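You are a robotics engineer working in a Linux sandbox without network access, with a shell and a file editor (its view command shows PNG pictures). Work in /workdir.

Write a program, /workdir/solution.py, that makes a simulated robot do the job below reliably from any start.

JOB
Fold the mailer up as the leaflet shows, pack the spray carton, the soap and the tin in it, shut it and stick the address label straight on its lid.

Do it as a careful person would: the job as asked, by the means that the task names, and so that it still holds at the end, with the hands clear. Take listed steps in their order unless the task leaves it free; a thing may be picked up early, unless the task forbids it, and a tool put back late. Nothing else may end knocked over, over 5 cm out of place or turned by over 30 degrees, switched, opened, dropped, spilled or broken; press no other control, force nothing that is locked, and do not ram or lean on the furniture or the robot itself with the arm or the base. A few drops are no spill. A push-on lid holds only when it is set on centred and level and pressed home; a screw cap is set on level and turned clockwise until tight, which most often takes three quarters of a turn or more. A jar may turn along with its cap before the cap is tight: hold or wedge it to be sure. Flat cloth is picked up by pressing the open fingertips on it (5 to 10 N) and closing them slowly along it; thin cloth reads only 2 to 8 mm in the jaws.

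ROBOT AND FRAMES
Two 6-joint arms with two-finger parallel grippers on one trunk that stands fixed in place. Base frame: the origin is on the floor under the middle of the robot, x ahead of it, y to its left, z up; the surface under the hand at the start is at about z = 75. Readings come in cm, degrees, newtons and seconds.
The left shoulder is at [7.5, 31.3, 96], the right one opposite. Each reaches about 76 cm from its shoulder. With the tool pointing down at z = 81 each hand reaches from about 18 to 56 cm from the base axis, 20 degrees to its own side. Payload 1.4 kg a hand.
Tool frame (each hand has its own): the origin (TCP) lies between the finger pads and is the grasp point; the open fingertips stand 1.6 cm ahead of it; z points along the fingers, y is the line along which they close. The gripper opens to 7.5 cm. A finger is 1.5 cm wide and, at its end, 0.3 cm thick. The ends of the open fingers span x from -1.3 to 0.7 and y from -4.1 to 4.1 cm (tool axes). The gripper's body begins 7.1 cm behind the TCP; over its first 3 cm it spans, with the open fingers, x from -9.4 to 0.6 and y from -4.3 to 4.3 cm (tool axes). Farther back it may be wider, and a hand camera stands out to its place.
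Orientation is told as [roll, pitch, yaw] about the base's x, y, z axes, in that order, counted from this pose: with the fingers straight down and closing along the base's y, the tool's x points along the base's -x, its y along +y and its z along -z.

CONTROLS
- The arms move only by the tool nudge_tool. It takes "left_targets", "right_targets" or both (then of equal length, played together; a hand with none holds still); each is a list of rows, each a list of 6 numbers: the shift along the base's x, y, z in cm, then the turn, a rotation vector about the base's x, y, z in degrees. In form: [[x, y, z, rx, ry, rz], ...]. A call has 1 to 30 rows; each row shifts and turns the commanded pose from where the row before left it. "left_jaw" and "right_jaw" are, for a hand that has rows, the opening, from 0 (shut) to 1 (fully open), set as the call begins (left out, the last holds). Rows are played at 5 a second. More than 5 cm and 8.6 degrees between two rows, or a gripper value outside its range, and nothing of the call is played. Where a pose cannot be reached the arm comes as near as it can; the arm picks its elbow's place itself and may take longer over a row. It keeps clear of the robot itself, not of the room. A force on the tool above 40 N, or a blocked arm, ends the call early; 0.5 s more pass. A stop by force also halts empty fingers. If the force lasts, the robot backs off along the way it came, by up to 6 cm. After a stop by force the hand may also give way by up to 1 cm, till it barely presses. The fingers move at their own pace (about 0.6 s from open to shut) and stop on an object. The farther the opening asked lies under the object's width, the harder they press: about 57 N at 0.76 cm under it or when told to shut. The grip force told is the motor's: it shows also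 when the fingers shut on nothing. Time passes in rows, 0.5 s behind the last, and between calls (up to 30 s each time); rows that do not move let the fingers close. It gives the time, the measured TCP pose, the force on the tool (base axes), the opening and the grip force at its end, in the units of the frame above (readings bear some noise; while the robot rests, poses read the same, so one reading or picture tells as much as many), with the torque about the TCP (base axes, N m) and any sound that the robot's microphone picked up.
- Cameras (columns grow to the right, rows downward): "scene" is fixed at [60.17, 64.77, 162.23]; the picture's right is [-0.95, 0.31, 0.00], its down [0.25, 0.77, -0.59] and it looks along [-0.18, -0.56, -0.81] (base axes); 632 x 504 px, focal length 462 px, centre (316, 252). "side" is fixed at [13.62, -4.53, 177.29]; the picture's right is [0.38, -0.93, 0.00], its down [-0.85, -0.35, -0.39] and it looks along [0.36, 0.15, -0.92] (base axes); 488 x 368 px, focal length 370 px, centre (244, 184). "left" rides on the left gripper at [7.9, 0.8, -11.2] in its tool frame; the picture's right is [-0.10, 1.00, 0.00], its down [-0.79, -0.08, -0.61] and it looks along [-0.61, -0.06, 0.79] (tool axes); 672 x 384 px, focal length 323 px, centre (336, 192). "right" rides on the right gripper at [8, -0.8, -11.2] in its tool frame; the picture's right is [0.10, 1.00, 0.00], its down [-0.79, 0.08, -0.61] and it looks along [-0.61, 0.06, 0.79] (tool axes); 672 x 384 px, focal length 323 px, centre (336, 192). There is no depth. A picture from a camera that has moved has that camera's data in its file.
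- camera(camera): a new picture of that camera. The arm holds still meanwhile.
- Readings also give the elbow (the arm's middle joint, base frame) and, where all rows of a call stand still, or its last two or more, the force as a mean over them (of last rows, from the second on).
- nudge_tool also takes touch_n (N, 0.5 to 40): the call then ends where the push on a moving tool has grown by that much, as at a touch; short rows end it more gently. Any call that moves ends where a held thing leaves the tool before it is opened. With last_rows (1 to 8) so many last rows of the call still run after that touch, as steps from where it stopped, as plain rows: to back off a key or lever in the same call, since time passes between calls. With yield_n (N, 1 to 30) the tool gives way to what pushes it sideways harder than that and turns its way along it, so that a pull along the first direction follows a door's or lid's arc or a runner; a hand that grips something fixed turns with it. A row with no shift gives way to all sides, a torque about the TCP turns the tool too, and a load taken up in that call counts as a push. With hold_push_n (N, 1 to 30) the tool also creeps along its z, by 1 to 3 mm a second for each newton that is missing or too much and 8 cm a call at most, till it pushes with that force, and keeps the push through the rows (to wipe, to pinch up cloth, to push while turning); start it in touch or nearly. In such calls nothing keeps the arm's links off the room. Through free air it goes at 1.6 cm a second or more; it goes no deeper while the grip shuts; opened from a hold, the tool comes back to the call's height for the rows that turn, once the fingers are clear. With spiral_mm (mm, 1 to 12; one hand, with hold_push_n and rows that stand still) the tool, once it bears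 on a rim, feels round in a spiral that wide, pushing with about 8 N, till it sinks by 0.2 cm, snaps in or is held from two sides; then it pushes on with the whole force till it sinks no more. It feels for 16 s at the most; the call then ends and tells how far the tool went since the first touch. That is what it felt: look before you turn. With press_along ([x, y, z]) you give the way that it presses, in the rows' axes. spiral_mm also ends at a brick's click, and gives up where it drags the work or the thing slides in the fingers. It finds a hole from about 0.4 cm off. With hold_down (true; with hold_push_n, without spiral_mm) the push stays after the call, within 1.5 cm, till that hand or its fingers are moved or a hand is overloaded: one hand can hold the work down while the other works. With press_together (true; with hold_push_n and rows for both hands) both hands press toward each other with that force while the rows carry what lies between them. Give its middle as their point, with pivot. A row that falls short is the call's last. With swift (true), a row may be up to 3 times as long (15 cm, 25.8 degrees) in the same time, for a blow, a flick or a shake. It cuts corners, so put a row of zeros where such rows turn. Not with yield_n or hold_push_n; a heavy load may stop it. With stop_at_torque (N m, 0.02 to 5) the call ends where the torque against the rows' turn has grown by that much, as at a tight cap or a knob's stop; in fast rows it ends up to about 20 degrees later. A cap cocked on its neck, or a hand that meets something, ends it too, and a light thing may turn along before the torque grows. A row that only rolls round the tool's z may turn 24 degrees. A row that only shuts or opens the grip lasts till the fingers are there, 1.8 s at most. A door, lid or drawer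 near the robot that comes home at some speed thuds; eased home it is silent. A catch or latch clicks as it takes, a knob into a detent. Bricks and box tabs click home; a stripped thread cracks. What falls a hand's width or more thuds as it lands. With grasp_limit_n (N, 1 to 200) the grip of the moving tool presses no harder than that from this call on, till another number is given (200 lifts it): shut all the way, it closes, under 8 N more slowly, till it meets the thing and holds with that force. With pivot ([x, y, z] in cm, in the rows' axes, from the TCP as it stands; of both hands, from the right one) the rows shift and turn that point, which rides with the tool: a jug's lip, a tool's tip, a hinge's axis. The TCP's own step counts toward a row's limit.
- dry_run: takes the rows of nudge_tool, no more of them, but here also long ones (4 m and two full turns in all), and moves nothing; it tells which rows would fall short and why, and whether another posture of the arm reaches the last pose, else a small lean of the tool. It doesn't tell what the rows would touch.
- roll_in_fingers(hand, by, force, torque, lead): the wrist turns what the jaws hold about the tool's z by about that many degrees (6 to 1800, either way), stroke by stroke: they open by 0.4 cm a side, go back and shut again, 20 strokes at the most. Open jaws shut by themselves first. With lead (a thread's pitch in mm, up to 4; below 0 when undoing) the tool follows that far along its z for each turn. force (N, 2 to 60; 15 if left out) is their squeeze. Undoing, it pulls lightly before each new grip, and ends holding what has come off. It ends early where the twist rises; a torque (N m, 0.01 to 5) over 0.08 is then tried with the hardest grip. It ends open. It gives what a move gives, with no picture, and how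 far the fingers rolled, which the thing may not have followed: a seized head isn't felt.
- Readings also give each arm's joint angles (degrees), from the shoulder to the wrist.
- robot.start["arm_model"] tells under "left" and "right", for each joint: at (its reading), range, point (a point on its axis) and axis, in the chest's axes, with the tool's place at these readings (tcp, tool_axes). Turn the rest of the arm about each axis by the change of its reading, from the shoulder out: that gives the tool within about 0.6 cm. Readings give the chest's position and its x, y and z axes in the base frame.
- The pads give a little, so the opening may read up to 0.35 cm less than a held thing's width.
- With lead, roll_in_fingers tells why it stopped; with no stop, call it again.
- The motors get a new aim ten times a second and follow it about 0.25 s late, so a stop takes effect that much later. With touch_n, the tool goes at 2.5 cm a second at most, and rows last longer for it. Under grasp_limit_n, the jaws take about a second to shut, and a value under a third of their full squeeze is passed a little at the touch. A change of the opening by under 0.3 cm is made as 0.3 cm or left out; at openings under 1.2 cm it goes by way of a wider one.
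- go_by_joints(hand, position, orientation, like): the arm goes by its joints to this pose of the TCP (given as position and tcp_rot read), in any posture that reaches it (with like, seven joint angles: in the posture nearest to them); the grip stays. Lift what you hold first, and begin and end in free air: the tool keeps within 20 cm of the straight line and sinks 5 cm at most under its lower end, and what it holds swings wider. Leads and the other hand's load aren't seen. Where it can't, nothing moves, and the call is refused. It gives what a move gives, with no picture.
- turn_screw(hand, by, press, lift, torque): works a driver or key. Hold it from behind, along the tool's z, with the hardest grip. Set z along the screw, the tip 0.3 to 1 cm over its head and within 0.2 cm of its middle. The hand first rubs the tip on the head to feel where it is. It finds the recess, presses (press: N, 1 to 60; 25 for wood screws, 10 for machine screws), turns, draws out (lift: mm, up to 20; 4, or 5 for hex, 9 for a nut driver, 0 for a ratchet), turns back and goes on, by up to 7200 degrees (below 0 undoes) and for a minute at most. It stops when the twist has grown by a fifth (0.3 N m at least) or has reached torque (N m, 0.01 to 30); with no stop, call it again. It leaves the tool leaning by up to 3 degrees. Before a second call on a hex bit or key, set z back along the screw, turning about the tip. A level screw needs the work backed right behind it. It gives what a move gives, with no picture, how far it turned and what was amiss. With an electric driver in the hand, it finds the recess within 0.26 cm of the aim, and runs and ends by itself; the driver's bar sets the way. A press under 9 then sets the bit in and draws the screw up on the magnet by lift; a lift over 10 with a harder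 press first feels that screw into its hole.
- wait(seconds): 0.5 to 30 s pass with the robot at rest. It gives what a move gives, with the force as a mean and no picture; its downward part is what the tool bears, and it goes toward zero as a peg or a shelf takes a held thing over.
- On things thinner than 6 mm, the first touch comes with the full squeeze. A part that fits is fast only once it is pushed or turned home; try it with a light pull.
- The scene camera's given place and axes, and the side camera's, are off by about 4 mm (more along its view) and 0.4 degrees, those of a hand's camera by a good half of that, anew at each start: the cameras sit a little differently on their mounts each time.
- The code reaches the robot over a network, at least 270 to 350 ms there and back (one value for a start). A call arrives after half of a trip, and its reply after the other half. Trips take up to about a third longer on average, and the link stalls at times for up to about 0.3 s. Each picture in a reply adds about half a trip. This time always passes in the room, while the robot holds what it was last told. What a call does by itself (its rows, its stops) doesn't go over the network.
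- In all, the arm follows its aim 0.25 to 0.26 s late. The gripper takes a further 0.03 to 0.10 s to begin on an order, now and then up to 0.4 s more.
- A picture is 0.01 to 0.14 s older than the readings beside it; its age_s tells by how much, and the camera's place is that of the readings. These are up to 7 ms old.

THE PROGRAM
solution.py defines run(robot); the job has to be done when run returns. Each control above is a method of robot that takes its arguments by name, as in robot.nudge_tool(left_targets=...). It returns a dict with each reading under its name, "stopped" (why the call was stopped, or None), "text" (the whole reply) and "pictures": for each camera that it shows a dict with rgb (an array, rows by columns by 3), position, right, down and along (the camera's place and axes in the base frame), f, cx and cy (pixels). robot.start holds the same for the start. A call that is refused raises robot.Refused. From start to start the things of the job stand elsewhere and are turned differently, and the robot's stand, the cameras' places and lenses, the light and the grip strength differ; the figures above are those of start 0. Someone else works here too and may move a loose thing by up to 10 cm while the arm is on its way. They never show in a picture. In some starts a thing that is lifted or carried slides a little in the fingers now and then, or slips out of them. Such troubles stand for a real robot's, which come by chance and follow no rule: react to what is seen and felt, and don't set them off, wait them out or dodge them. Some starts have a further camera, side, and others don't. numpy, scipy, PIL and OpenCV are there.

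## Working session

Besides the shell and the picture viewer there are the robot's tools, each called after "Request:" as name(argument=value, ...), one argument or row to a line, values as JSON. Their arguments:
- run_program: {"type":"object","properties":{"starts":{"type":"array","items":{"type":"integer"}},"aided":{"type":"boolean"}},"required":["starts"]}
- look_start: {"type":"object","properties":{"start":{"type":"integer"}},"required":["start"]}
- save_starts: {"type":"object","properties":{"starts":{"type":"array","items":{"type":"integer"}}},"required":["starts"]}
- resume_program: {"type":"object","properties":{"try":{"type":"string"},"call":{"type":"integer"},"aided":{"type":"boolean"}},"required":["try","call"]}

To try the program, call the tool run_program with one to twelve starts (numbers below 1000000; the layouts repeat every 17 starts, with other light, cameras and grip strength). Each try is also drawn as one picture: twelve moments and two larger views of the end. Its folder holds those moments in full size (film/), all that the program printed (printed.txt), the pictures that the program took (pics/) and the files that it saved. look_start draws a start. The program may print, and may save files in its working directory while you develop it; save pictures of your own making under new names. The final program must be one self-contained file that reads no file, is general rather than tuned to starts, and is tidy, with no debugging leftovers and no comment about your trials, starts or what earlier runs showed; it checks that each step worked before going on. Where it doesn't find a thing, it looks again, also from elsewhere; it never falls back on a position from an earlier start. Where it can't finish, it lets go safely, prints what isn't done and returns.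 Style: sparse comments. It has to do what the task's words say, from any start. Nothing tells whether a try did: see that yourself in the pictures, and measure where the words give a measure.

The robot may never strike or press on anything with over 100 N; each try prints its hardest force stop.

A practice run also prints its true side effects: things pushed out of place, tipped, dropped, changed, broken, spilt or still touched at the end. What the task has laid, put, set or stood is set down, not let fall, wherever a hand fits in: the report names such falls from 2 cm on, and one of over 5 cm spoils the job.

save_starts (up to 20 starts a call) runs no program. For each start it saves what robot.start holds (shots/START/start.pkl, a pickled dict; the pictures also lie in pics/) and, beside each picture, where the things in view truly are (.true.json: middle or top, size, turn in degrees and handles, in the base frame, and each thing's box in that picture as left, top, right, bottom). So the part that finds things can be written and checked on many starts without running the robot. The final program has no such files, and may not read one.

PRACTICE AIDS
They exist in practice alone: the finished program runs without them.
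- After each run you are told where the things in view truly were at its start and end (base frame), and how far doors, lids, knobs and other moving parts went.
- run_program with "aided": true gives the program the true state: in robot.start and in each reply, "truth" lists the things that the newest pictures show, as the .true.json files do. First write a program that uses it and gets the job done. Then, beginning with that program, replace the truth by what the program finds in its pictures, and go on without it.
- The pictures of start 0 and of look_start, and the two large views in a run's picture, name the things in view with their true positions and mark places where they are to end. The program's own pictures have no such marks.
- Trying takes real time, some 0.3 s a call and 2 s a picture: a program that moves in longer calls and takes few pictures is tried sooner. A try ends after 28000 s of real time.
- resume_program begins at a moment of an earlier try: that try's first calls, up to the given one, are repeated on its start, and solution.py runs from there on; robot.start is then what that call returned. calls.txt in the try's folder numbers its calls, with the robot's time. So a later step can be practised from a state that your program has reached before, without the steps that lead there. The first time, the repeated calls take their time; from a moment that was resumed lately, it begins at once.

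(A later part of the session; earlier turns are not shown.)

Request:
run_program(
  starts=[90,95,96,97,85,86,99,100],
  aided=true,
)

```text
start 90: the program ran to its end; ended at 1008 s after 577 calls; force stops 0; side effects: soap was let fall 3 cm into its place; picture: runs/111_start90/film.png
truly, at the start (base frame, cm): mailer middle [28.8, 15.5, 75.1], turned -114.0 degrees; spray carton middle [38.8, 46.6, 75.9], turned -67.0 degrees; mailer inside top [29.2, 15.3, 75.3], turned -114.0 degrees; soap middle [27.2, -19.9, 75.8], turned -86.0 degrees; tin middle [48.7, 30.7, 75.8], turned 78.0 degrees; address label middle [35.7, -27.0, 82.5], turned -96.0 degrees; mailer left outer wall middle [34.3, 27.6, 75.1], turned to -0.0 degrees (shut 90.0, open 0.0); mailer right wall top middle [21.7, -0.1, 75.1], turned to 0.0 degrees (shut 90.0, open 0.0); mailer right inner wall middle [20.2, -3.5, 75.1], turned to 0.0 degrees (shut 90.0, open 0.0); mailer right back ear middle [32.0, 0.8, 75.1], turned to 0.0 degrees (shut 90.0, open 0.0); mailer left front ear middle [25.6, 30.1, 75.1], turned to -0.0 degrees (shut 90.0, open 0.0); mailer left wall top middle [35.8, 31.0, 75.1], turned to 0.0 degrees (shut 90.0, open 0.0); mailer right outer wall middle [23.3, 3.3, 75.1], turned to -0.0 degrees (shut 90.0, open 0.0); mailer left back ear middle [41.9, 22.7, 75.1], turned to 0.0 degrees (shut 90.0, open 0.0); mailer front wall middle [20.5, 19.2, 75.1], turned to 0.0 degrees (shut 90.0, open 0.0); mailer left inner wall middle [37.4, 34.4, 75.1], turned to 0.0 degrees (shut 90.0, open 0.0)
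truly, at the end (base frame, cm): mailer middle [40.6, 0.5, 75.1], turned -90.0 degrees; soap middle [37.7, -12.1, 75.8], turned -176.0 degrees; address label middle [40.3, -1.5, 82.1], turned -86.0 degrees; mailer right wall top middle [40.6, -9.1, 82.1], turned to 88.1 degrees (shut 90.0, open 0.0); mailer right front ear middle [37.5, -9.1, 78.5], turned to 89.5 degrees (shut 90.0, open 0.0); mailer left wall top middle [40.5, 10.0, 82.1], turned to 88.4 degrees (shut 90.0, open 0.0); mailer lid middle [40.6, 0.5, 81.8], turned to 91.4 degrees (shut 90.0, open 0.0); mailer right lid wing middle [40.8, -8.3, 79.3], turned to 89.2 degrees (shut 90.0, open 0.0); mailer right inner wall middle [40.6, -8.7, 78.7], turned to 91.3 degrees (shut 90.0, open 0.0); mailer right outer wall middle [40.6, -9.4, 78.6], turned to 89.6 degrees (shut 90.0, open 0.0); mailer front wall middle [34.9, 0.4, 78.6], turned to 89.3 degrees (shut 90.0, open 0.0); mailer tuck flap middle [35.2, 0.4, 78.5], turned to 88.3 degrees (shut 90.0, open 0.0); mailer left lid wing middle [40.7, 9.2, 79.3], turned to 89.2 degrees (shut 90.0, open 0.0); mailer left inner wall middle [40.5, 9.6, 78.7], turned to 91.0 degrees (shut 90.0, open 0.0); mailer left outer wall middle [40.5, 10.3, 78.6], turned to 89.6 degrees (shut 90.0, open 0.0); mailer back wall middle [46.2, 0.5, 78.6], turned to 91.0 degrees (shut 90.0, open 0.0)
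truly, parts that move: mailer left outer wall turns from 90 (shut) to 0 (open) degrees: -0 at the start, -0.1 to 90.6 on the way, 89.6 at the end; mailer right wall top turns from 90 (shut) to 0 (open) degrees: 0 at the start, 0 to 98.7 on the way, 88.1 at the end; mailer right inner wall turns from 90 (shut) to 0 (open) degrees: 0 at the start, 0 to 112.3 on the way, 91.3 at the end; mailer right back ear turns from 90 (shut) to 0 (open) degrees: 0 at the start, -0.1 to 172 on the way, 89.5 at the end; mailer left front ear turns from 90 (shut) to 0 (open) degrees: -0 at the start, -2 to 172 on the way, 89.6 at the end; mailer left wall top turns from 90 (shut) to 0 (open) degrees: 0 at the start, 0 to 97.5 on the way, 88.4 at the end; mailer right outer wall turns from 90 (shut) to 0 (open) degrees: -0 at the start, -0 to 90.7 on the way, 89.6 at the end; mailer left back ear turns from 90 (shut) to 0 (open) degrees: 0 at the start, -0.1 to 172 on the way, 89.5 at the end

start 95: the program ran to its end; ended at 1017 s after 582 calls; force stops 0; side effects: none; picture: runs/111_start95/film.png
truly, at the start (base frame, cm): mailer middle [29.0, 2.5, 75.1], turned -112.0 degrees; spray carton middle [53.5, 31.6, 75.9], turned 167.0 degrees; mailer inside top [29.3, 2.4, 75.3], turned -112.0 degrees; soap middle [21.7, -29.3, 75.8], turned 73.0 degrees; tin middle [26.9, 31.8, 75.8], turned 62.0 degrees; address label middle [36.8, -28.7, 82.5], turned -71.0 degrees; mailer right back ear middle [32.7, -12.0, 75.1], turned to 0.0 degrees (shut 90.0, open 0.0); mailer right outer wall middle [23.9, -9.8, 75.1], turned to -0.0 degrees (shut 90.0, open 0.0); mailer right wall top middle [22.5, -13.3, 75.1], turned to 0.0 degrees (shut 90.0, open 0.0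); mailer right inner wall middle [21.1, -16.7, 75.1], turned to 0.0 degrees (shut 90.0, open 0.0); mailer right lid wing middle [41.4, -14.7, 75.1], turned to 0.0 degrees (shut 90.0, open 0.0); mailer left outer wall middle [34.0, 14.8, 75.1], turned to -0.0 degrees (shut 90.0, open 0.0); mailer left front ear middle [25.2, 17.0, 75.1], turned to -0.0 degrees (shut 90.0, open 0.0); label feeder middle [40.8, -27.3, 78.7], turned -71.0 degrees; mailer left wall top middle [35.4, 18.3, 75.1], turned to 0.0 degrees (shut 90.0, open 0.0); mailer back wall middle [37.4, -0.9, 75.1], turned to -0.0 degrees (shut 90.0, open 0.0)
truly, at the end (base frame, cm): address label middle [41.5, -1.3, 82.0], turned -89.0 degrees; label feeder middle [40.8, -27.3, 78.7], turned -71.0 degrees; mailer right wall top middle [41.5, -9.1, 82.1], turned to 89.2 degrees (shut 90.0, open 0.0); mailer left wall top middle [41.5, 9.9, 82.1], turned to 88.2 degrees (shut 90.0, open 0.0); mailer right front ear middle [38.3, -9.1, 78.5], turned to 89.5 degrees (shut 90.0, open 0.0); mailer right outer wall middle [41.5, -9.5, 78.6], turned to 89.6 degrees (shut 90.0, open 0.0); mailer right lid wing middle [41.6, -8.3, 79.3], turned to 89.2 degrees (shut 90.0, open 0.0); mailer left outer wall middle [41.5, 10.2, 78.6], turned to 89.6 degrees (shut 90.0, open 0.0); mailer right inner wall middle [41.5, -8.7, 78.7], turned to 90.2 degrees (shut 90.0, open 0.0); mailer left lid wing middle [41.7, 9.1, 79.3], turned to 89.4 degrees (shut 90.0, open 0.0); mailer left inner wall middle [41.5, 9.5, 78.7], turned to 91.2 degrees (shut 90.0, open 0.0); mailer lid middle [41.6, 0.4, 81.8], turned to 91.4 degrees (shut 90.0, open 0.0); mailer front wall middle [35.8, 0.4, 78.6], turned to 89.4 degrees (shut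 90.0, open 0.0); mailer tuck flap middle [36.1, 0.4, 78.5], turned to 88.2 degrees (shut 90.0, open 0.0); mailer back wall middle [47.1, 0.4, 78.6], turned to 91.0 degrees (shut 90.0, open 0.0); mailer leaflet middle [74.9, 14.1, 88.3], turned -89.0 degrees
truly, parts that move: mailer right back ear turns from 90 (shut) to 0 (open) degrees: 0 at the start, -0.1 to 172 on the way, 89.5 at the end; mailer right outer wall turns from 90 (shut) to 0 (open) degrees: -0 at the start, -0 to 90.7 on the way, 89.6 at the end; mailer right wall top turns from 90 (shut) to 0 (open) degrees: 0 at the start, 0 to 97.5 on the way, 89.2 at the end; mailer right inner wall turns from 90 (shut) to 0 (open) degrees: 0 at the start, 0 to 111.9 on the way, 90.2 at the end; mailer right lid wing turns from 90 (shut) to 0 (open) degrees: 0 at the start, 0 to 163.8 on the way, 89.2 at the end; mailer left outer wall turns from 90 (shut) to 0 (open) degrees: -0 at the start, -0.1 to 90.7 on the way, 89.6 at the end; mailer left front ear turns from 90 (shut) to 0 (open) degrees: -0 at the start, -2.7 to 172 on the way, 89.6 at the end; mailer left wall top turns from 90 (shut) to 0 (open) degrees: 0 at the start, 0 to 96.5 on the way, 88.2 at the end

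start 96: the program ran to its end; ended at 1025 s after 593 calls; force stops 0; side effects: none; picture: runs/111_start96/film.png
truly, at the start (base frame, cm): mailer middle [29.4, 13.2, 75.1], turned -113.0 degrees; spray carton middle [47.5, 42.4, 75.9], turned -138.0 degrees; mailer inside top [29.7, 13.1, 75.3], turned -113.0 degrees; soap middle [23.1, -21.0, 75.8], turned -171.0 degrees; tin middle [49.0, 27.4, 75.8], turned -150.0 degrees; address label middle [37.8, -31.2, 82.5], turned -90.0 degrees; mailer left outer wall middle [34.7, 25.4, 75.1], turned to -0.0 degrees (shut 90.0, open 0.0); mailer right back ear middle [32.8, -1.3, 75.1], turned to 0.0 degrees (shut 90.0, open 0.0); mailer left wall top middle [36.2, 28.9, 75.1], turned to 0.0 degrees (shut 90.0, open 0.0); mailer left front ear middle [25.9, 27.8, 75.1], turned to -0.0 degrees (shut 90.0, open 0.0); mailer left back ear middle [42.4, 20.7, 75.1], turned to 0.0 degrees (shut 90.0, open 0.0); mailer right lid wing middle [41.4, -4.3, 75.1], turned to 0.0 degrees (shut 90.0, open 0.0); mailer right wall top middle [22.6, -2.4, 75.1], turned to 0.0 degrees (shut 90.0, open 0.0); mailer right inner wall middle [21.1, -5.8, 75.1], turned to 0.0 degrees (shut 90.0, open 0.0); mailer left inner wall middle [37.7, 32.3, 75.1], turned to 0.0 degrees (shut 90.0, open 0.0); mailer right outer wall middle [24.1, 1.0, 75.1], turned to -0.0 degrees (shut 90.0, open 0.0)
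truly, at the end (base frame, cm): mailer middle [40.4, 0.7, 75.1], turned -90.0 degrees; address label middle [39.7, -1.3, 82.0], turned -75.0 degrees; mailer right wall top middle [40.4, -8.9, 82.1], turned to 88.1 degrees (shut 90.0, open 0.0); mailer lid middle [40.5, 0.7, 81.8], turned to 91.4 degrees (shut 90.0, open 0.0); mailer right front ear middle [37.2, -8.8, 78.5], turned to 89.5 degrees (shut 90.0, open 0.0); mailer front wall middle [34.7, 0.7, 78.6], turned to 89.3 degrees (shut 90.0, open 0.0); mailer right lid wing middle [40.5, -8.1, 79.3], turned to 89.2 degrees (shut 90.0, open 0.0); mailer tuck flap middle [35.0, 0.7, 78.5], turned to 88.2 degrees (shut 90.0, open 0.0); mailer right inner wall middle [40.4, -8.5, 78.7], turned to 91.3 degrees (shut 90.0, open 0.0); mailer left wall top middle [40.5, 10.2, 82.1], turned to 89.0 degrees (shut 90.0, open 0.0); mailer right outer wall middle [40.4, -9.2, 78.6], turned to 89.6 degrees (shut 90.0, open 0.0); mailer left lid wing middle [40.7, 9.4, 79.3], turned to 89.2 degrees (shut 90.0, open 0.0); mailer left inner wall middle [40.5, 9.8, 78.7], turned to 90.4 degrees (shut 90.0, open 0.0); mailer left outer wall middle [40.5, 10.5, 78.6], turned to 89.6 degrees (shut 90.0, open 0.0); mailer back wall middle [46.0, 0.6, 78.6], turned to 91.0 degrees (shut 90.0, open 0.0); label feeder middle [42.1, -31.2, 78.7], turned -90.0 degrees
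truly, parts that move: mailer left outer wall turns from 90 (shut) to 0 (open) degrees: -0 at the start, -0.1 to 90.7 on the way, 89.6 at the end; mailer right back ear turns from 90 (shut) to 0 (open) degrees: 0 at the start, -0.1 to 172 on the way, 89.5 at the end; mailer left wall top turns from 90 (shut) to 0 (open) degrees: 0 at the start, 0 to 97.7 on the way, 89 at the end; mailer left front ear turns from 90 (shut) to 0 (open) degrees: -0 at the start, -1.5 to 172 on the way, 89.6 at the end; mailer left back ear turns from 90 (shut) to 0 (open) degrees: 0 at the start, -0.1 to 172 on the way, 89.5 at the end; mailer right lid wing turns from 90 (shut) to 0 (open) degrees: 0 at the start, 0 to 162.8 on the way, 89.2 at the end; mailer right wall top turns from 90 (shut) to 0 (open) degrees: 0 at the start, 0 to 96.7 on the way, 88.1 at the end; mailer right inner wall turns from 90 (shut) to 0 (open) degrees: 0 at the start, 0 to 111.6 on the way, 91.3 at the end

start 97: the program ran to its end; ended at 144 s after 94 calls; force stops 0; side effects: none; picture: runs/111_start97/film.png
truly, at the start (base frame, cm): mailer middle [28.2, 0.6, 75.1], turned -75.0 degrees; spray carton middle [36.5, 25.9, 75.9], turned -23.0 degrees; mailer inside top [28.6, 0.7, 75.3], turned -75.0 degrees; soap middle [49.7, -15.4, 75.8], turned 119.0 degrees; tin middle [35.9, 42.2, 75.8], turned 61.0 degrees; address label middle [35.2, -30.3, 82.5], turned -102.0 degrees; mailer left wall top middle [23.8, 17.1, 75.1], turned to 0.0 degrees (shut 90.0, open 0.0); mailer left back ear middle [33.7, 14.5, 75.1], turned to 0.0 degrees (shut 90.0, open 0.0); mailer left outer wall middle [24.8, 13.4, 75.1], turned to -0.0 degrees (shut 90.0, open 0.0); mailer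 left inner wall middle [22.8, 20.7, 75.1], turned to 0.0 degrees (shut 90.0, open 0.0); mailer right front ear middle [22.6, -13.3, 75.1], turned to -0.0 degrees (shut 90.0, open 0.0); mailer right outer wall middle [31.6, -12.3, 75.1], turned to -0.0 degrees (shut 90.0, open 0.0); mailer left lid wing middle [42.7, 16.1, 75.1], turned to 0.0 degrees (shut 90.0, open 0.0); mailer left front ear middle [16.4, 9.9, 75.1], turned to -0.0 degrees (shut 90.0, open 0.0); mailer front wall middle [19.4, -1.8, 75.1], turned to 0.0 degrees (shut 90.0, open 0.0); mailer right wall top middle [32.6, -15.9, 75.1], turned to 0.0 degrees (shut 90.0, open 0.0)
truly, at the end (base frame, cm): mailer middle [30.8, 7.4, 75.2], turned -85.0 degrees; spray carton middle [48.8, 45.0, 75.9], turned 4.0 degrees; mailer inside top [31.2, 7.4, 75.3], turned -85.0 degrees; soap middle [53.7, -17.3, 75.8], turned 116.0 degrees; tin middle [29.4, 42.2, 75.8], turned 66.0 degrees; address label middle [35.2, -30.3, 82.5], turned -102.0 degrees; mailer right back ear middle [40.8, -3.8, 75.1], turned to -0.0 degrees (shut 90.0, open 0.0); mailer left back ear middle [38.7, 20.1, 75.1], turned to -0.0 degrees (shut 90.0, open 0.0); mailer left lid wing middle [47.8, 20.1, 75.2], turned to 0.2 degrees (shut 90.0, open 0.0); mailer right lid wing middle [49.7, -2.3, 75.2], turned to 0.1 degrees (shut 90.0, open 0.0); mailer right outer wall middle [31.9, -5.9, 75.2], turned to 0.0 degrees (shut 90.0, open 0.0); mailer right wall top middle [32.3, -9.7, 75.2], turned to 0.0 degrees (shut 90.0, open 0.0); mailer right inner wall middle [32.6, -13.4, 75.2], turned to -0.0 degrees (shut 90.0, open 0.0); mailer left outer wall middle [29.7, 20.6, 75.2], turned to 0.0 degrees (shut 90.0, open 0.0); mailer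 left wall top middle [29.3, 24.4, 75.2], turned to 0.0 degrees (shut 90.0, open 0.0); mailer back wall middle [39.9, 8.1, 75.1], turned to -0.0 degrees (shut 90.0, open 0.0)
truly, parts that move: mailer left wall top turns from 90 (shut) to 0 (open) degrees: 0 at the start, 0 to 0 on the way, 0 at the end; mailer left back ear turns from 90 (shut) to 0 (open) degrees: 0 at the start, -0.1 to 0 on the way, -0 at the end; mailer left outer wall turns from 90 (shut) to 0 (open) degrees: -0 at the start, -0 to -0 on the way, 0 at the end; mailer left inner wall turns from 90 (shut) to 0 (open) degrees: 0 at the start, 0 to 0 on the way, 0 at the end; mailer right front ear turns from 90 (shut) to 0 (open) degrees: -0 at the start, -0 to -0 on the way, 0 at the end; mailer right outer wall turns from 90 (shut) to 0 (open) degrees: -0 at the start, -0 to -0 on the way, 0 at the end; mailer left lid wing turns from 90 (shut) to 0 (open) degrees: 0 at the start, 0 to 0.2 on the way, 0.2 at the end; mailer left front ear turns from 90 (shut) to 0 (open) degrees: -0 at the start, -0 to -0 on the way, 0 at the end

start 85: the program ran to its end; ended at 980 s after 566 calls; force stops 0; side effects: none; picture: runs/111_start85/film.png
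truly, at the start (base frame, cm): mailer middle [40.9, 7.9, 75.1], turned -83.0 degrees; spray carton middle [49.9, 41.5, 75.9], turned 58.0 degrees; mailer inside top [41.3, 7.9, 75.3], turned -83.0 degrees; soap middle [39.6, -22.9, 75.8], turned -104.0 degrees; tin middle [52.5, 30.7, 75.8], turned 67.0 degrees; address label middle [61.0, -28.2, 82.5], turned -57.0 degrees; mailer left inner wall middle [38.2, 28.5, 75.1], turned to 0.0 degrees (shut 90.0, open 0.0); mailer left wall top middle [38.7, 24.8, 75.1], turned to 0.0 degrees (shut 90.0, open 0.0); mailer left front ear middle [30.5, 18.7, 75.1], turned to -0.0 degrees (shut 90.0, open 0.0); mailer left outer wall middle [39.2, 21.1, 75.1], turned to -0.0 degrees (shut 90.0, open 0.0); mailer right inner wall middle [43.5, -12.8, 75.1], turned to 0.0 degrees (shut 90.0, open 0.0); mailer left back ear middle [48.2, 20.9, 75.1], turned to 0.0 degrees (shut 90.0, open 0.0); mailer right wall top middle [43.0, -9.1, 75.1], turned to 0.0 degrees (shut 90.0, open 0.0); label feeder middle [64.6, -25.8, 78.7], turned -57.0 degrees; mailer right front ear middle [33.5, -5.2, 75.1], turned to -0.0 degrees (shut 90.0, open 0.0)
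truly, at the end (base frame, cm): address label middle [40.8, -1.2, 82.0], turned -91.0 degrees; mailer left wall top middle [40.9, 10.7, 82.1], turned to 88.3 degrees (shut 90.0, open 0.0); mailer right wall top middle [40.9, -8.3, 82.1], turned to 88.9 degrees (shut 90.0, open 0.0); mailer left front ear middle [37.8, 10.7, 78.5], turned to 89.5 degrees (shut 90.0, open 0.0); mailer right front ear middle [37.7, -8.3, 78.5], turned to 89.5 degrees (shut 90.0, open 0.0); mailer left outer wall middle [40.9, 11.1, 78.6], turned to 89.6 degrees (shut 90.0, open 0.0); mailer right outer wall middle [40.9, -8.6, 78.6], turned to 89.6 degrees (shut 90.0, open 0.0); mailer left lid wing middle [41.1, 10.0, 79.3], turned to 89.2 degrees (shut 90.0, open 0.0); mailer right lid wing middle [41.1, -7.5, 79.3], turned to 89.2 degrees (shut 90.0, open 0.0); mailer left inner wall middle [40.9, 10.4, 78.7], turned to 91.1 degrees (shut 90.0, open 0.0); mailer right inner wall middle [40.9, -7.9, 78.7], turned to 90.5 degrees (shut 90.0, open 0.0); mailer lid middle [41.0, 1.2, 81.8], turned to 91.4 degrees (shut 90.0, open 0.0); mailer front wall middle [35.2, 1.2, 78.6], turned to 89.4 degrees (shut 90.0, open 0.0); mailer tuck flap middle [35.5, 1.2, 78.5], turned to 88.2 degrees (shut 90.0, open 0.0); mailer back wall middle [46.5, 1.2, 78.6], turned to 91.0 degrees (shut 90.0, open 0.0); label feeder middle [64.6, -25.8, 78.7], turned -57.0 degrees
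truly, parts that move: mailer left inner wall turns from 90 (shut) to 0 (open) degrees: 0 at the start, 0 to 109 on the way, 91.1 at the end; mailer left wall top turns from 90 (shut) to 0 (open) degrees: 0 at the start, 0 to 98.7 on the way, 88.3 at the end; mailer left front ear turns from 90 (shut) to 0 (open) degrees: -0 at the start, -1.6 to 172 on the way, 89.5 at the end; mailer left outer wall turns from 90 (shut) to 0 (open) degrees: -0 at the start, -0.1 to 90.5 on the way, 89.6 at the end; mailer right inner wall turns from 90 (shut) to 0 (open) degrees: 0 at the start, 0 to 106.3 on the way, 90.5 at the end; mailer left back ear turns from 90 (shut) to 0 (open) degrees: 0 at the start, 0 to 172 on the way, 89.5 at the end; mailer right wall top turns from 90 (shut) to 0 (open) degrees: 0 at the start, 0 to 96.8 on the way, 88.9 at the end; mailer right front ear turns from 90 (shut) to 0 (open) degrees: -0 at the start, -2 to 172 on the way, 89.5 at the end

start 86: the program ran to its end; ended at 1011 s after 569 calls; force stops 0; side effects: none; picture: runs/111_start86/film.png
truly, at the start (base frame, cm): mailer middle [45.6, -1.1, 75.1], turned -65.0 degrees; spray carton middle [42.2, 31.2, 75.9], turned 37.0 degrees; mailer inside top [46.0, -1.0, 75.3], turned -65.0 degrees; soap middle [38.9, -32.6, 75.8], turned -35.0 degrees; tin middle [64.2, 30.2, 75.8], turned 52.0 degrees; address label middle [53.0, -43.1, 82.5], turned -59.0 degrees; mailer left front ear middle [32.4, 6.0, 75.1], turned to -0.0 degrees (shut 90.0, open 0.0); mailer left wall top middle [38.4, 14.4, 75.1], turned to 0.0 degrees (shut 90.0, open 0.0); mailer left outer wall middle [40.0, 10.9, 75.1], turned to -0.0 degrees (shut 90.0, open 0.0); mailer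 left inner wall middle [36.9, 17.7, 75.1], turned to 0.0 degrees (shut 90.0, open 0.0); mailer front wall middle [37.4, -5.0, 75.1], turned to 0.0 degrees (shut 90.0, open 0.0); mailer right front ear middle [42.5, -15.8, 75.1], turned to -0.0 degrees (shut 90.0, open 0.0); mailer left back ear middle [48.7, 13.5, 75.1], turned to 0.0 degrees (shut 90.0, open 0.0); mailer right outer wall middle [51.2, -13.2, 75.1], turned to -0.0 degrees (shut 90.0, open 0.0); mailer right wall top middle [52.8, -16.6, 75.1], turned to 0.0 degrees (shut 90.0, open 0.0); mailer back wall middle [53.9, 2.7, 75.1], turned to -0.0 degrees (shut 90.0, open 0.0)
truly, at the end (base frame, cm): address label middle [41.1, -1.3, 82.1], turned -90.0 degrees; mailer lid middle [40.7, 1.0, 81.8], turned to 91.4 degrees (shut 90.0, open 0.0); mailer left wall top middle [40.2, 10.5, 82.1], turned to 87.7 degrees (shut 90.0, open 0.0); mailer front wall middle [35.0, 0.8, 78.6], turned to 89.4 degrees (shut 90.0, open 0.0); mailer tuck flap middle [35.3, 0.8, 78.5], turned to 88.2 degrees (shut 90.0, open 0.0); mailer back wall middle [46.2, 1.2, 78.6], turned to 91.0 degrees (shut 90.0, open 0.0); mailer left inner wall middle [40.3, 10.1, 78.7], turned to 91.7 degrees (shut 90.0, open 0.0); mailer right wall top middle [41.0, -8.5, 82.1], turned to 87.6 degrees (shut 90.0, open 0.0); mailer left outer wall middle [40.2, 10.9, 78.6], turned to 89.6 degrees (shut 90.0, open 0.0); mailer right lid wing middle [41.2, -7.7, 79.3], turned to 89.2 degrees (shut 90.0, open 0.0); mailer right inner wall middle [41.0, -8.1, 78.7], turned to 91.8 degrees (shut 90.0, open 0.0); mailer right outer wall middle [41.1, -8.8, 78.6], turned to 89.6 degrees (shut 90.0, open 0.0); mailer leaflet middle [85.1, -6.0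, 88.3], turned -90.0 degrees
truly, parts that move: mailer left front ear turns from 90 (shut) to 0 (open) degrees: -0 at the start, -0 to 172 on the way, 89.6 at the end; mailer left wall top turns from 90 (shut) to 0 (open) degrees: 0 at the start, 0 to 95.8 on the way, 87.7 at the end; mailer left outer wall turns from 90 (shut) to 0 (open) degrees: -0 at the start, -0 to 90.7 on the way, 89.6 at the end; mailer left inner wall turns from 90 (shut) to 0 (open) degrees: 0 at the start, 0 to 111 on the way, 91.7 at the end; mailer front wall turns from 90 (shut) to 0 (open) degrees: 0 at the start, 0 to 132.3 on the way, 89.4 at the end; mailer right front ear turns from 90 (shut) to 0 (open) degrees: -0 at the start, -1.7 to 172 on the way, 89.5 at the end; mailer left back ear turns from 90 (shut) to 0 (open) degrees: 0 at the start, 0 to 172 on the way, 89.5 at the end; mailer right outer wall turns from 90 (shut) to 0 (open) degrees: -0 at the start, -0.1 to 90.7 on the way, 89.6 at the end

start 99: the program ran to its end; ended at 636 s after 368 calls; force stops 0; side effects: order box right side is still touched; order box right inner is still touched; order box left front ear is still touched; order box left back ear is still touched; order box right roll is still touched; picture: runs/111_start99/film.png
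truly, at the start (base frame, cm): mailer middle [37.9, 2.0, 75.1], turned -112.0 degrees; spray carton middle [50.5, 34.7, 75.9], turned 80.0 degrees; mailer inside top [38.3, 1.8, 75.3], turned -112.0 degrees; soap middle [38.9, -32.3, 75.8], turned 63.0 degrees; tin middle [60.3, 27.9, 75.8], turned -60.0 degrees; address label middle [54.1, -31.6, 82.5], turned -74.0 degrees; mailer right wall top middle [31.6, -13.9, 75.1], turned to 0.0 degrees (shut 90.0, open 0.0); mailer right inner wall middle [30.2, -17.3, 75.1], turned to 0.0 degrees (shut 90.0, open 0.0); mailer left front ear middle [34.1, 16.5, 75.1], turned to -0.0 degrees (shut 90.0, open 0.0); mailer right outer wall middle [33.0, -10.4, 75.1], turned to -0.0 degrees (shut 90.0, open 0.0); mailer front wall middle [29.5, 5.4, 75.1], turned to 0.0 degrees (shut 90.0, open 0.0); mailer right front ear middle [25.2, -5.8, 75.1], turned to -0.0 degrees (shut 90.0, open 0.0); mailer right back ear middle [41.8, -12.5, 75.1], turned to 0.0 degrees (shut 90.0, open 0.0); mailer left outer wall middle [42.9, 14.3, 75.1], turned to -0.0 degrees (shut 90.0, open 0.0); mailer left wall top middle [44.3, 17.8, 75.1], turned to 0.0 degrees (shut 90.0, open 0.0); mailer left inner wall middle [45.7, 21.3, 75.1], turned to 0.0 degrees (shut 90.0, open 0.0)
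truly, at the end (base frame, cm): mailer middle [40.7, 2.5, 75.1], turned -89.0 degrees; spray carton middle [50.5, 34.7, 75.9], turned 80.0 degrees; mailer inside top [41.1, 2.5, 75.3], turned -89.0 degrees; soap middle [38.9, -32.3, 75.8], turned 63.0 degrees; tin middle [56.2, 26.9, 75.8], turned -61.0 degrees; address label middle [54.1, -31.6, 82.5], turned -74.0 degrees; mailer right outer wall middle [40.8, -7.4, 78.6], turned to 90.0 degrees (shut 90.0, open 0.0); mailer right inner wall middle [40.8, -6.7, 78.9], turned to 110.8 degrees (shut 90.0, open 0.0); mailer right back ear middle [43.9, -7.0, 78.4], turned to 89.6 degrees (shut 90.0, open 0.0); mailer right wall top middle [40.8, -7.0, 82.2], turned to 69.2 degrees (shut 90.0, open 0.0); mailer right front ear middle [37.8, -7.1, 78.4], turned to 89.6 degrees (shut 90.0, open 0.0); mailer left front ear middle [37.4, 11.3, 78.4], turned to 104.5 degrees (shut 90.0, open 0.0); mailer left back ear middle [43.7, 12.1, 78.4], turned to 87.4 degrees (shut 90.0, open 0.0); mailer back wall middle [46.3, 2.5, 78.6], turned to 90.3 degrees (shut 90.0, open 0.0); mailer front wall middle [35.1, 2.4, 78.6], turned to 91.2 degrees (shut 90.0, open 0.0); mailer lid middle [46.4, 2.6, 87.5], turned to -1.1 degrees (shut 90.0, open 0.0)
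truly, parts that move: mailer right wall top turns from 90 (shut) to 0 (open) degrees: 0 at the start, 0 to 74.5 on the way, 69.2 at the end; mailer right inner wall turns from 90 (shut) to 0 (open) degrees: 0 at the start, 0 to 117.9 on the way, 110.8 at the end; mailer left front ear turns from 90 (shut) to 0 (open) degrees: -0 at the start, -1 to 172 on the way, 104.5 at the end; mailer right outer wall turns from 90 (shut) to 0 (open) degrees: -0 at the start, -0 to 90.4 on the way, 90 at the end; mailer front wall turns from 90 (shut) to 0 (open) degrees: 0 at the start, 0 to 134.8 on the way, 91.2 at the end; mailer right front ear turns from 90 (shut) to 0 (open) degrees: -0 at the start, -1.8 to 172 on the way, 89.6 at the end; mailer right back ear turns from 90 (shut) to 0 (open) degrees: 0 at the start, 0 to 172 on the way, 89.6 at the end; mailer left outer wall turns from 90 (shut) to 0 (open) degrees: -0 at the start, -0 to 2.4 on the way, 0.1 at the end

start 100: the program ran to its end; ended at 986 s after 569 calls; force stops 0; side effects: soap was let fall 2 cm into its place; picture: runs/111_start100/film.png
truly, at the start (base frame, cm): mailer middle [40.2, -4.7, 75.1], turned -125.0 degrees; spray carton middle [35.8, 39.7, 75.9], turned 16.0 degrees; mailer inside top [40.6, -4.9, 75.3], turned -125.0 degrees; soap middle [38.8, -31.3, 75.8], turned -96.0 degrees; tin middle [61.6, 20.6, 75.8], turned -180.0 degrees; address label middle [63.5, -32.9, 82.5], turned -96.0 degrees; mailer right outer wall middle [32.7, -15.6, 75.1], turned to -0.0 degrees (shut 90.0, open 0.0); mailer right wall top middle [30.5, -18.7, 75.1], turned to 0.0 degrees (shut 90.0, open 0.0); mailer right front ear middle [26.0, -9.5, 75.1], turned to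 -0.0 degrees (shut 90.0, open 0.0); mailer right inner wall middle [28.4, -21.8, 75.1], turned to 0.0 degrees (shut 90.0, open 0.0); mailer right back ear middle [40.8, -19.7, 75.1], turned to 0.0 degrees (shut 90.0, open 0.0); mailer front wall middle [32.8, 0.5, 75.1], turned to 0.0 degrees (shut 90.0, open 0.0); mailer back wall middle [47.7, -9.9, 75.1], turned to -0.0 degrees (shut 90.0, open 0.0); mailer left front ear middle [39.7, 10.3, 75.1], turned to -0.0 degrees (shut 90.0, open 0.0); mailer right lid wing middle [48.7, -24.2, 75.1], turned to 0.0 degrees (shut 90.0, open 0.0); mailer lid middle [55.1, -15.0, 75.1], turned to -0.0 degrees (shut 90.0, open 0.0)
truly, at the end (base frame, cm): soap middle [38.9, -24.3, 75.8], turned -138.0 degrees; address label middle [40.9, -1.2, 82.0], turned -90.0 degrees; mailer left wall top middle [41.0, 10.2, 82.1], turned to 88.2 degrees (shut 90.0, open 0.0); mailer right wall top middle [40.9, -8.8, 82.1], turned to 88.8 degrees (shut 90.0, open 0.0); mailer left outer wall middle [41.0, 10.5, 78.6], turned to 89.6 degrees (shut 90.0, open 0.0); mailer left lid wing middle [41.2, 9.4, 79.3], turned to 89.2 degrees (shut 90.0, open 0.0); mailer right outer wall middle [40.9, -9.2, 78.6], turned to 89.6 degrees (shut 90.0, open 0.0); mailer left inner wall middle [41.0, 9.8, 78.7], turned to 91.2 degrees (shut 90.0, open 0.0); mailer right lid wing middle [41.1, -8.0, 79.3], turned to 89.2 degrees (shut 90.0, open 0.0); mailer right inner wall middle [40.9, -8.4, 78.7], turned to 90.6 degrees (shut 90.0, open 0.0); mailer lid middle [41.0, 0.7, 81.8], turned to 91.5 degrees (shut 90.0, open 0.0); mailer front wall middle [35.3, 0.7, 78.6], turned to 89.4 degrees (shut 90.0, open 0.0); mailer tuck flap middle [35.6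, 0.7, 78.5], turned to 88.1 degrees (shut 90.0, open 0.0); mailer back wall middle [46.6, 0.7, 78.6], turned to 90.9 degrees (shut 90.0, open 0.0); label feeder middle [67.8, -33.4, 78.7], turned -96.0 degrees
truly, parts that move: mailer right outer wall turns from 90 (shut) to 0 (open) degrees: -0 at the start, -0 to 90.8 on the way, 89.6 at the end; mailer right wall top turns from 90 (shut) to 0 (open) degrees: 0 at the start, 0 to 96.2 on the way, 88.8 at the end; mailer right front ear turns from 90 (shut) to 0 (open) degrees: -0 at the start, -1.7 to 172 on the way, 89.5 at the end; mailer right inner wall turns from 90 (shut) to 0 (open) degrees: 0 at the start, 0 to 110.4 on the way, 90.6 at the end; mailer right back ear turns from 90 (shut) to 0 (open) degrees: 0 at the start, 0 to 172 on the way, 89.5 at the end; mailer front wall turns from 90 (shut) to 0 (open) degrees: 0 at the start, 0 to 133.8 on the way, 89.4 at the end; mailer back wall turns from 90 (shut) to 0 (open) degrees: -0 at the start, -0 to 92.4 on the way, 90.9 at the end; mailer left front ear turns from 90 (shut) to 0 (open) degrees: -0 at the start, -0 to 172 on the way, 89.5 at the end
```

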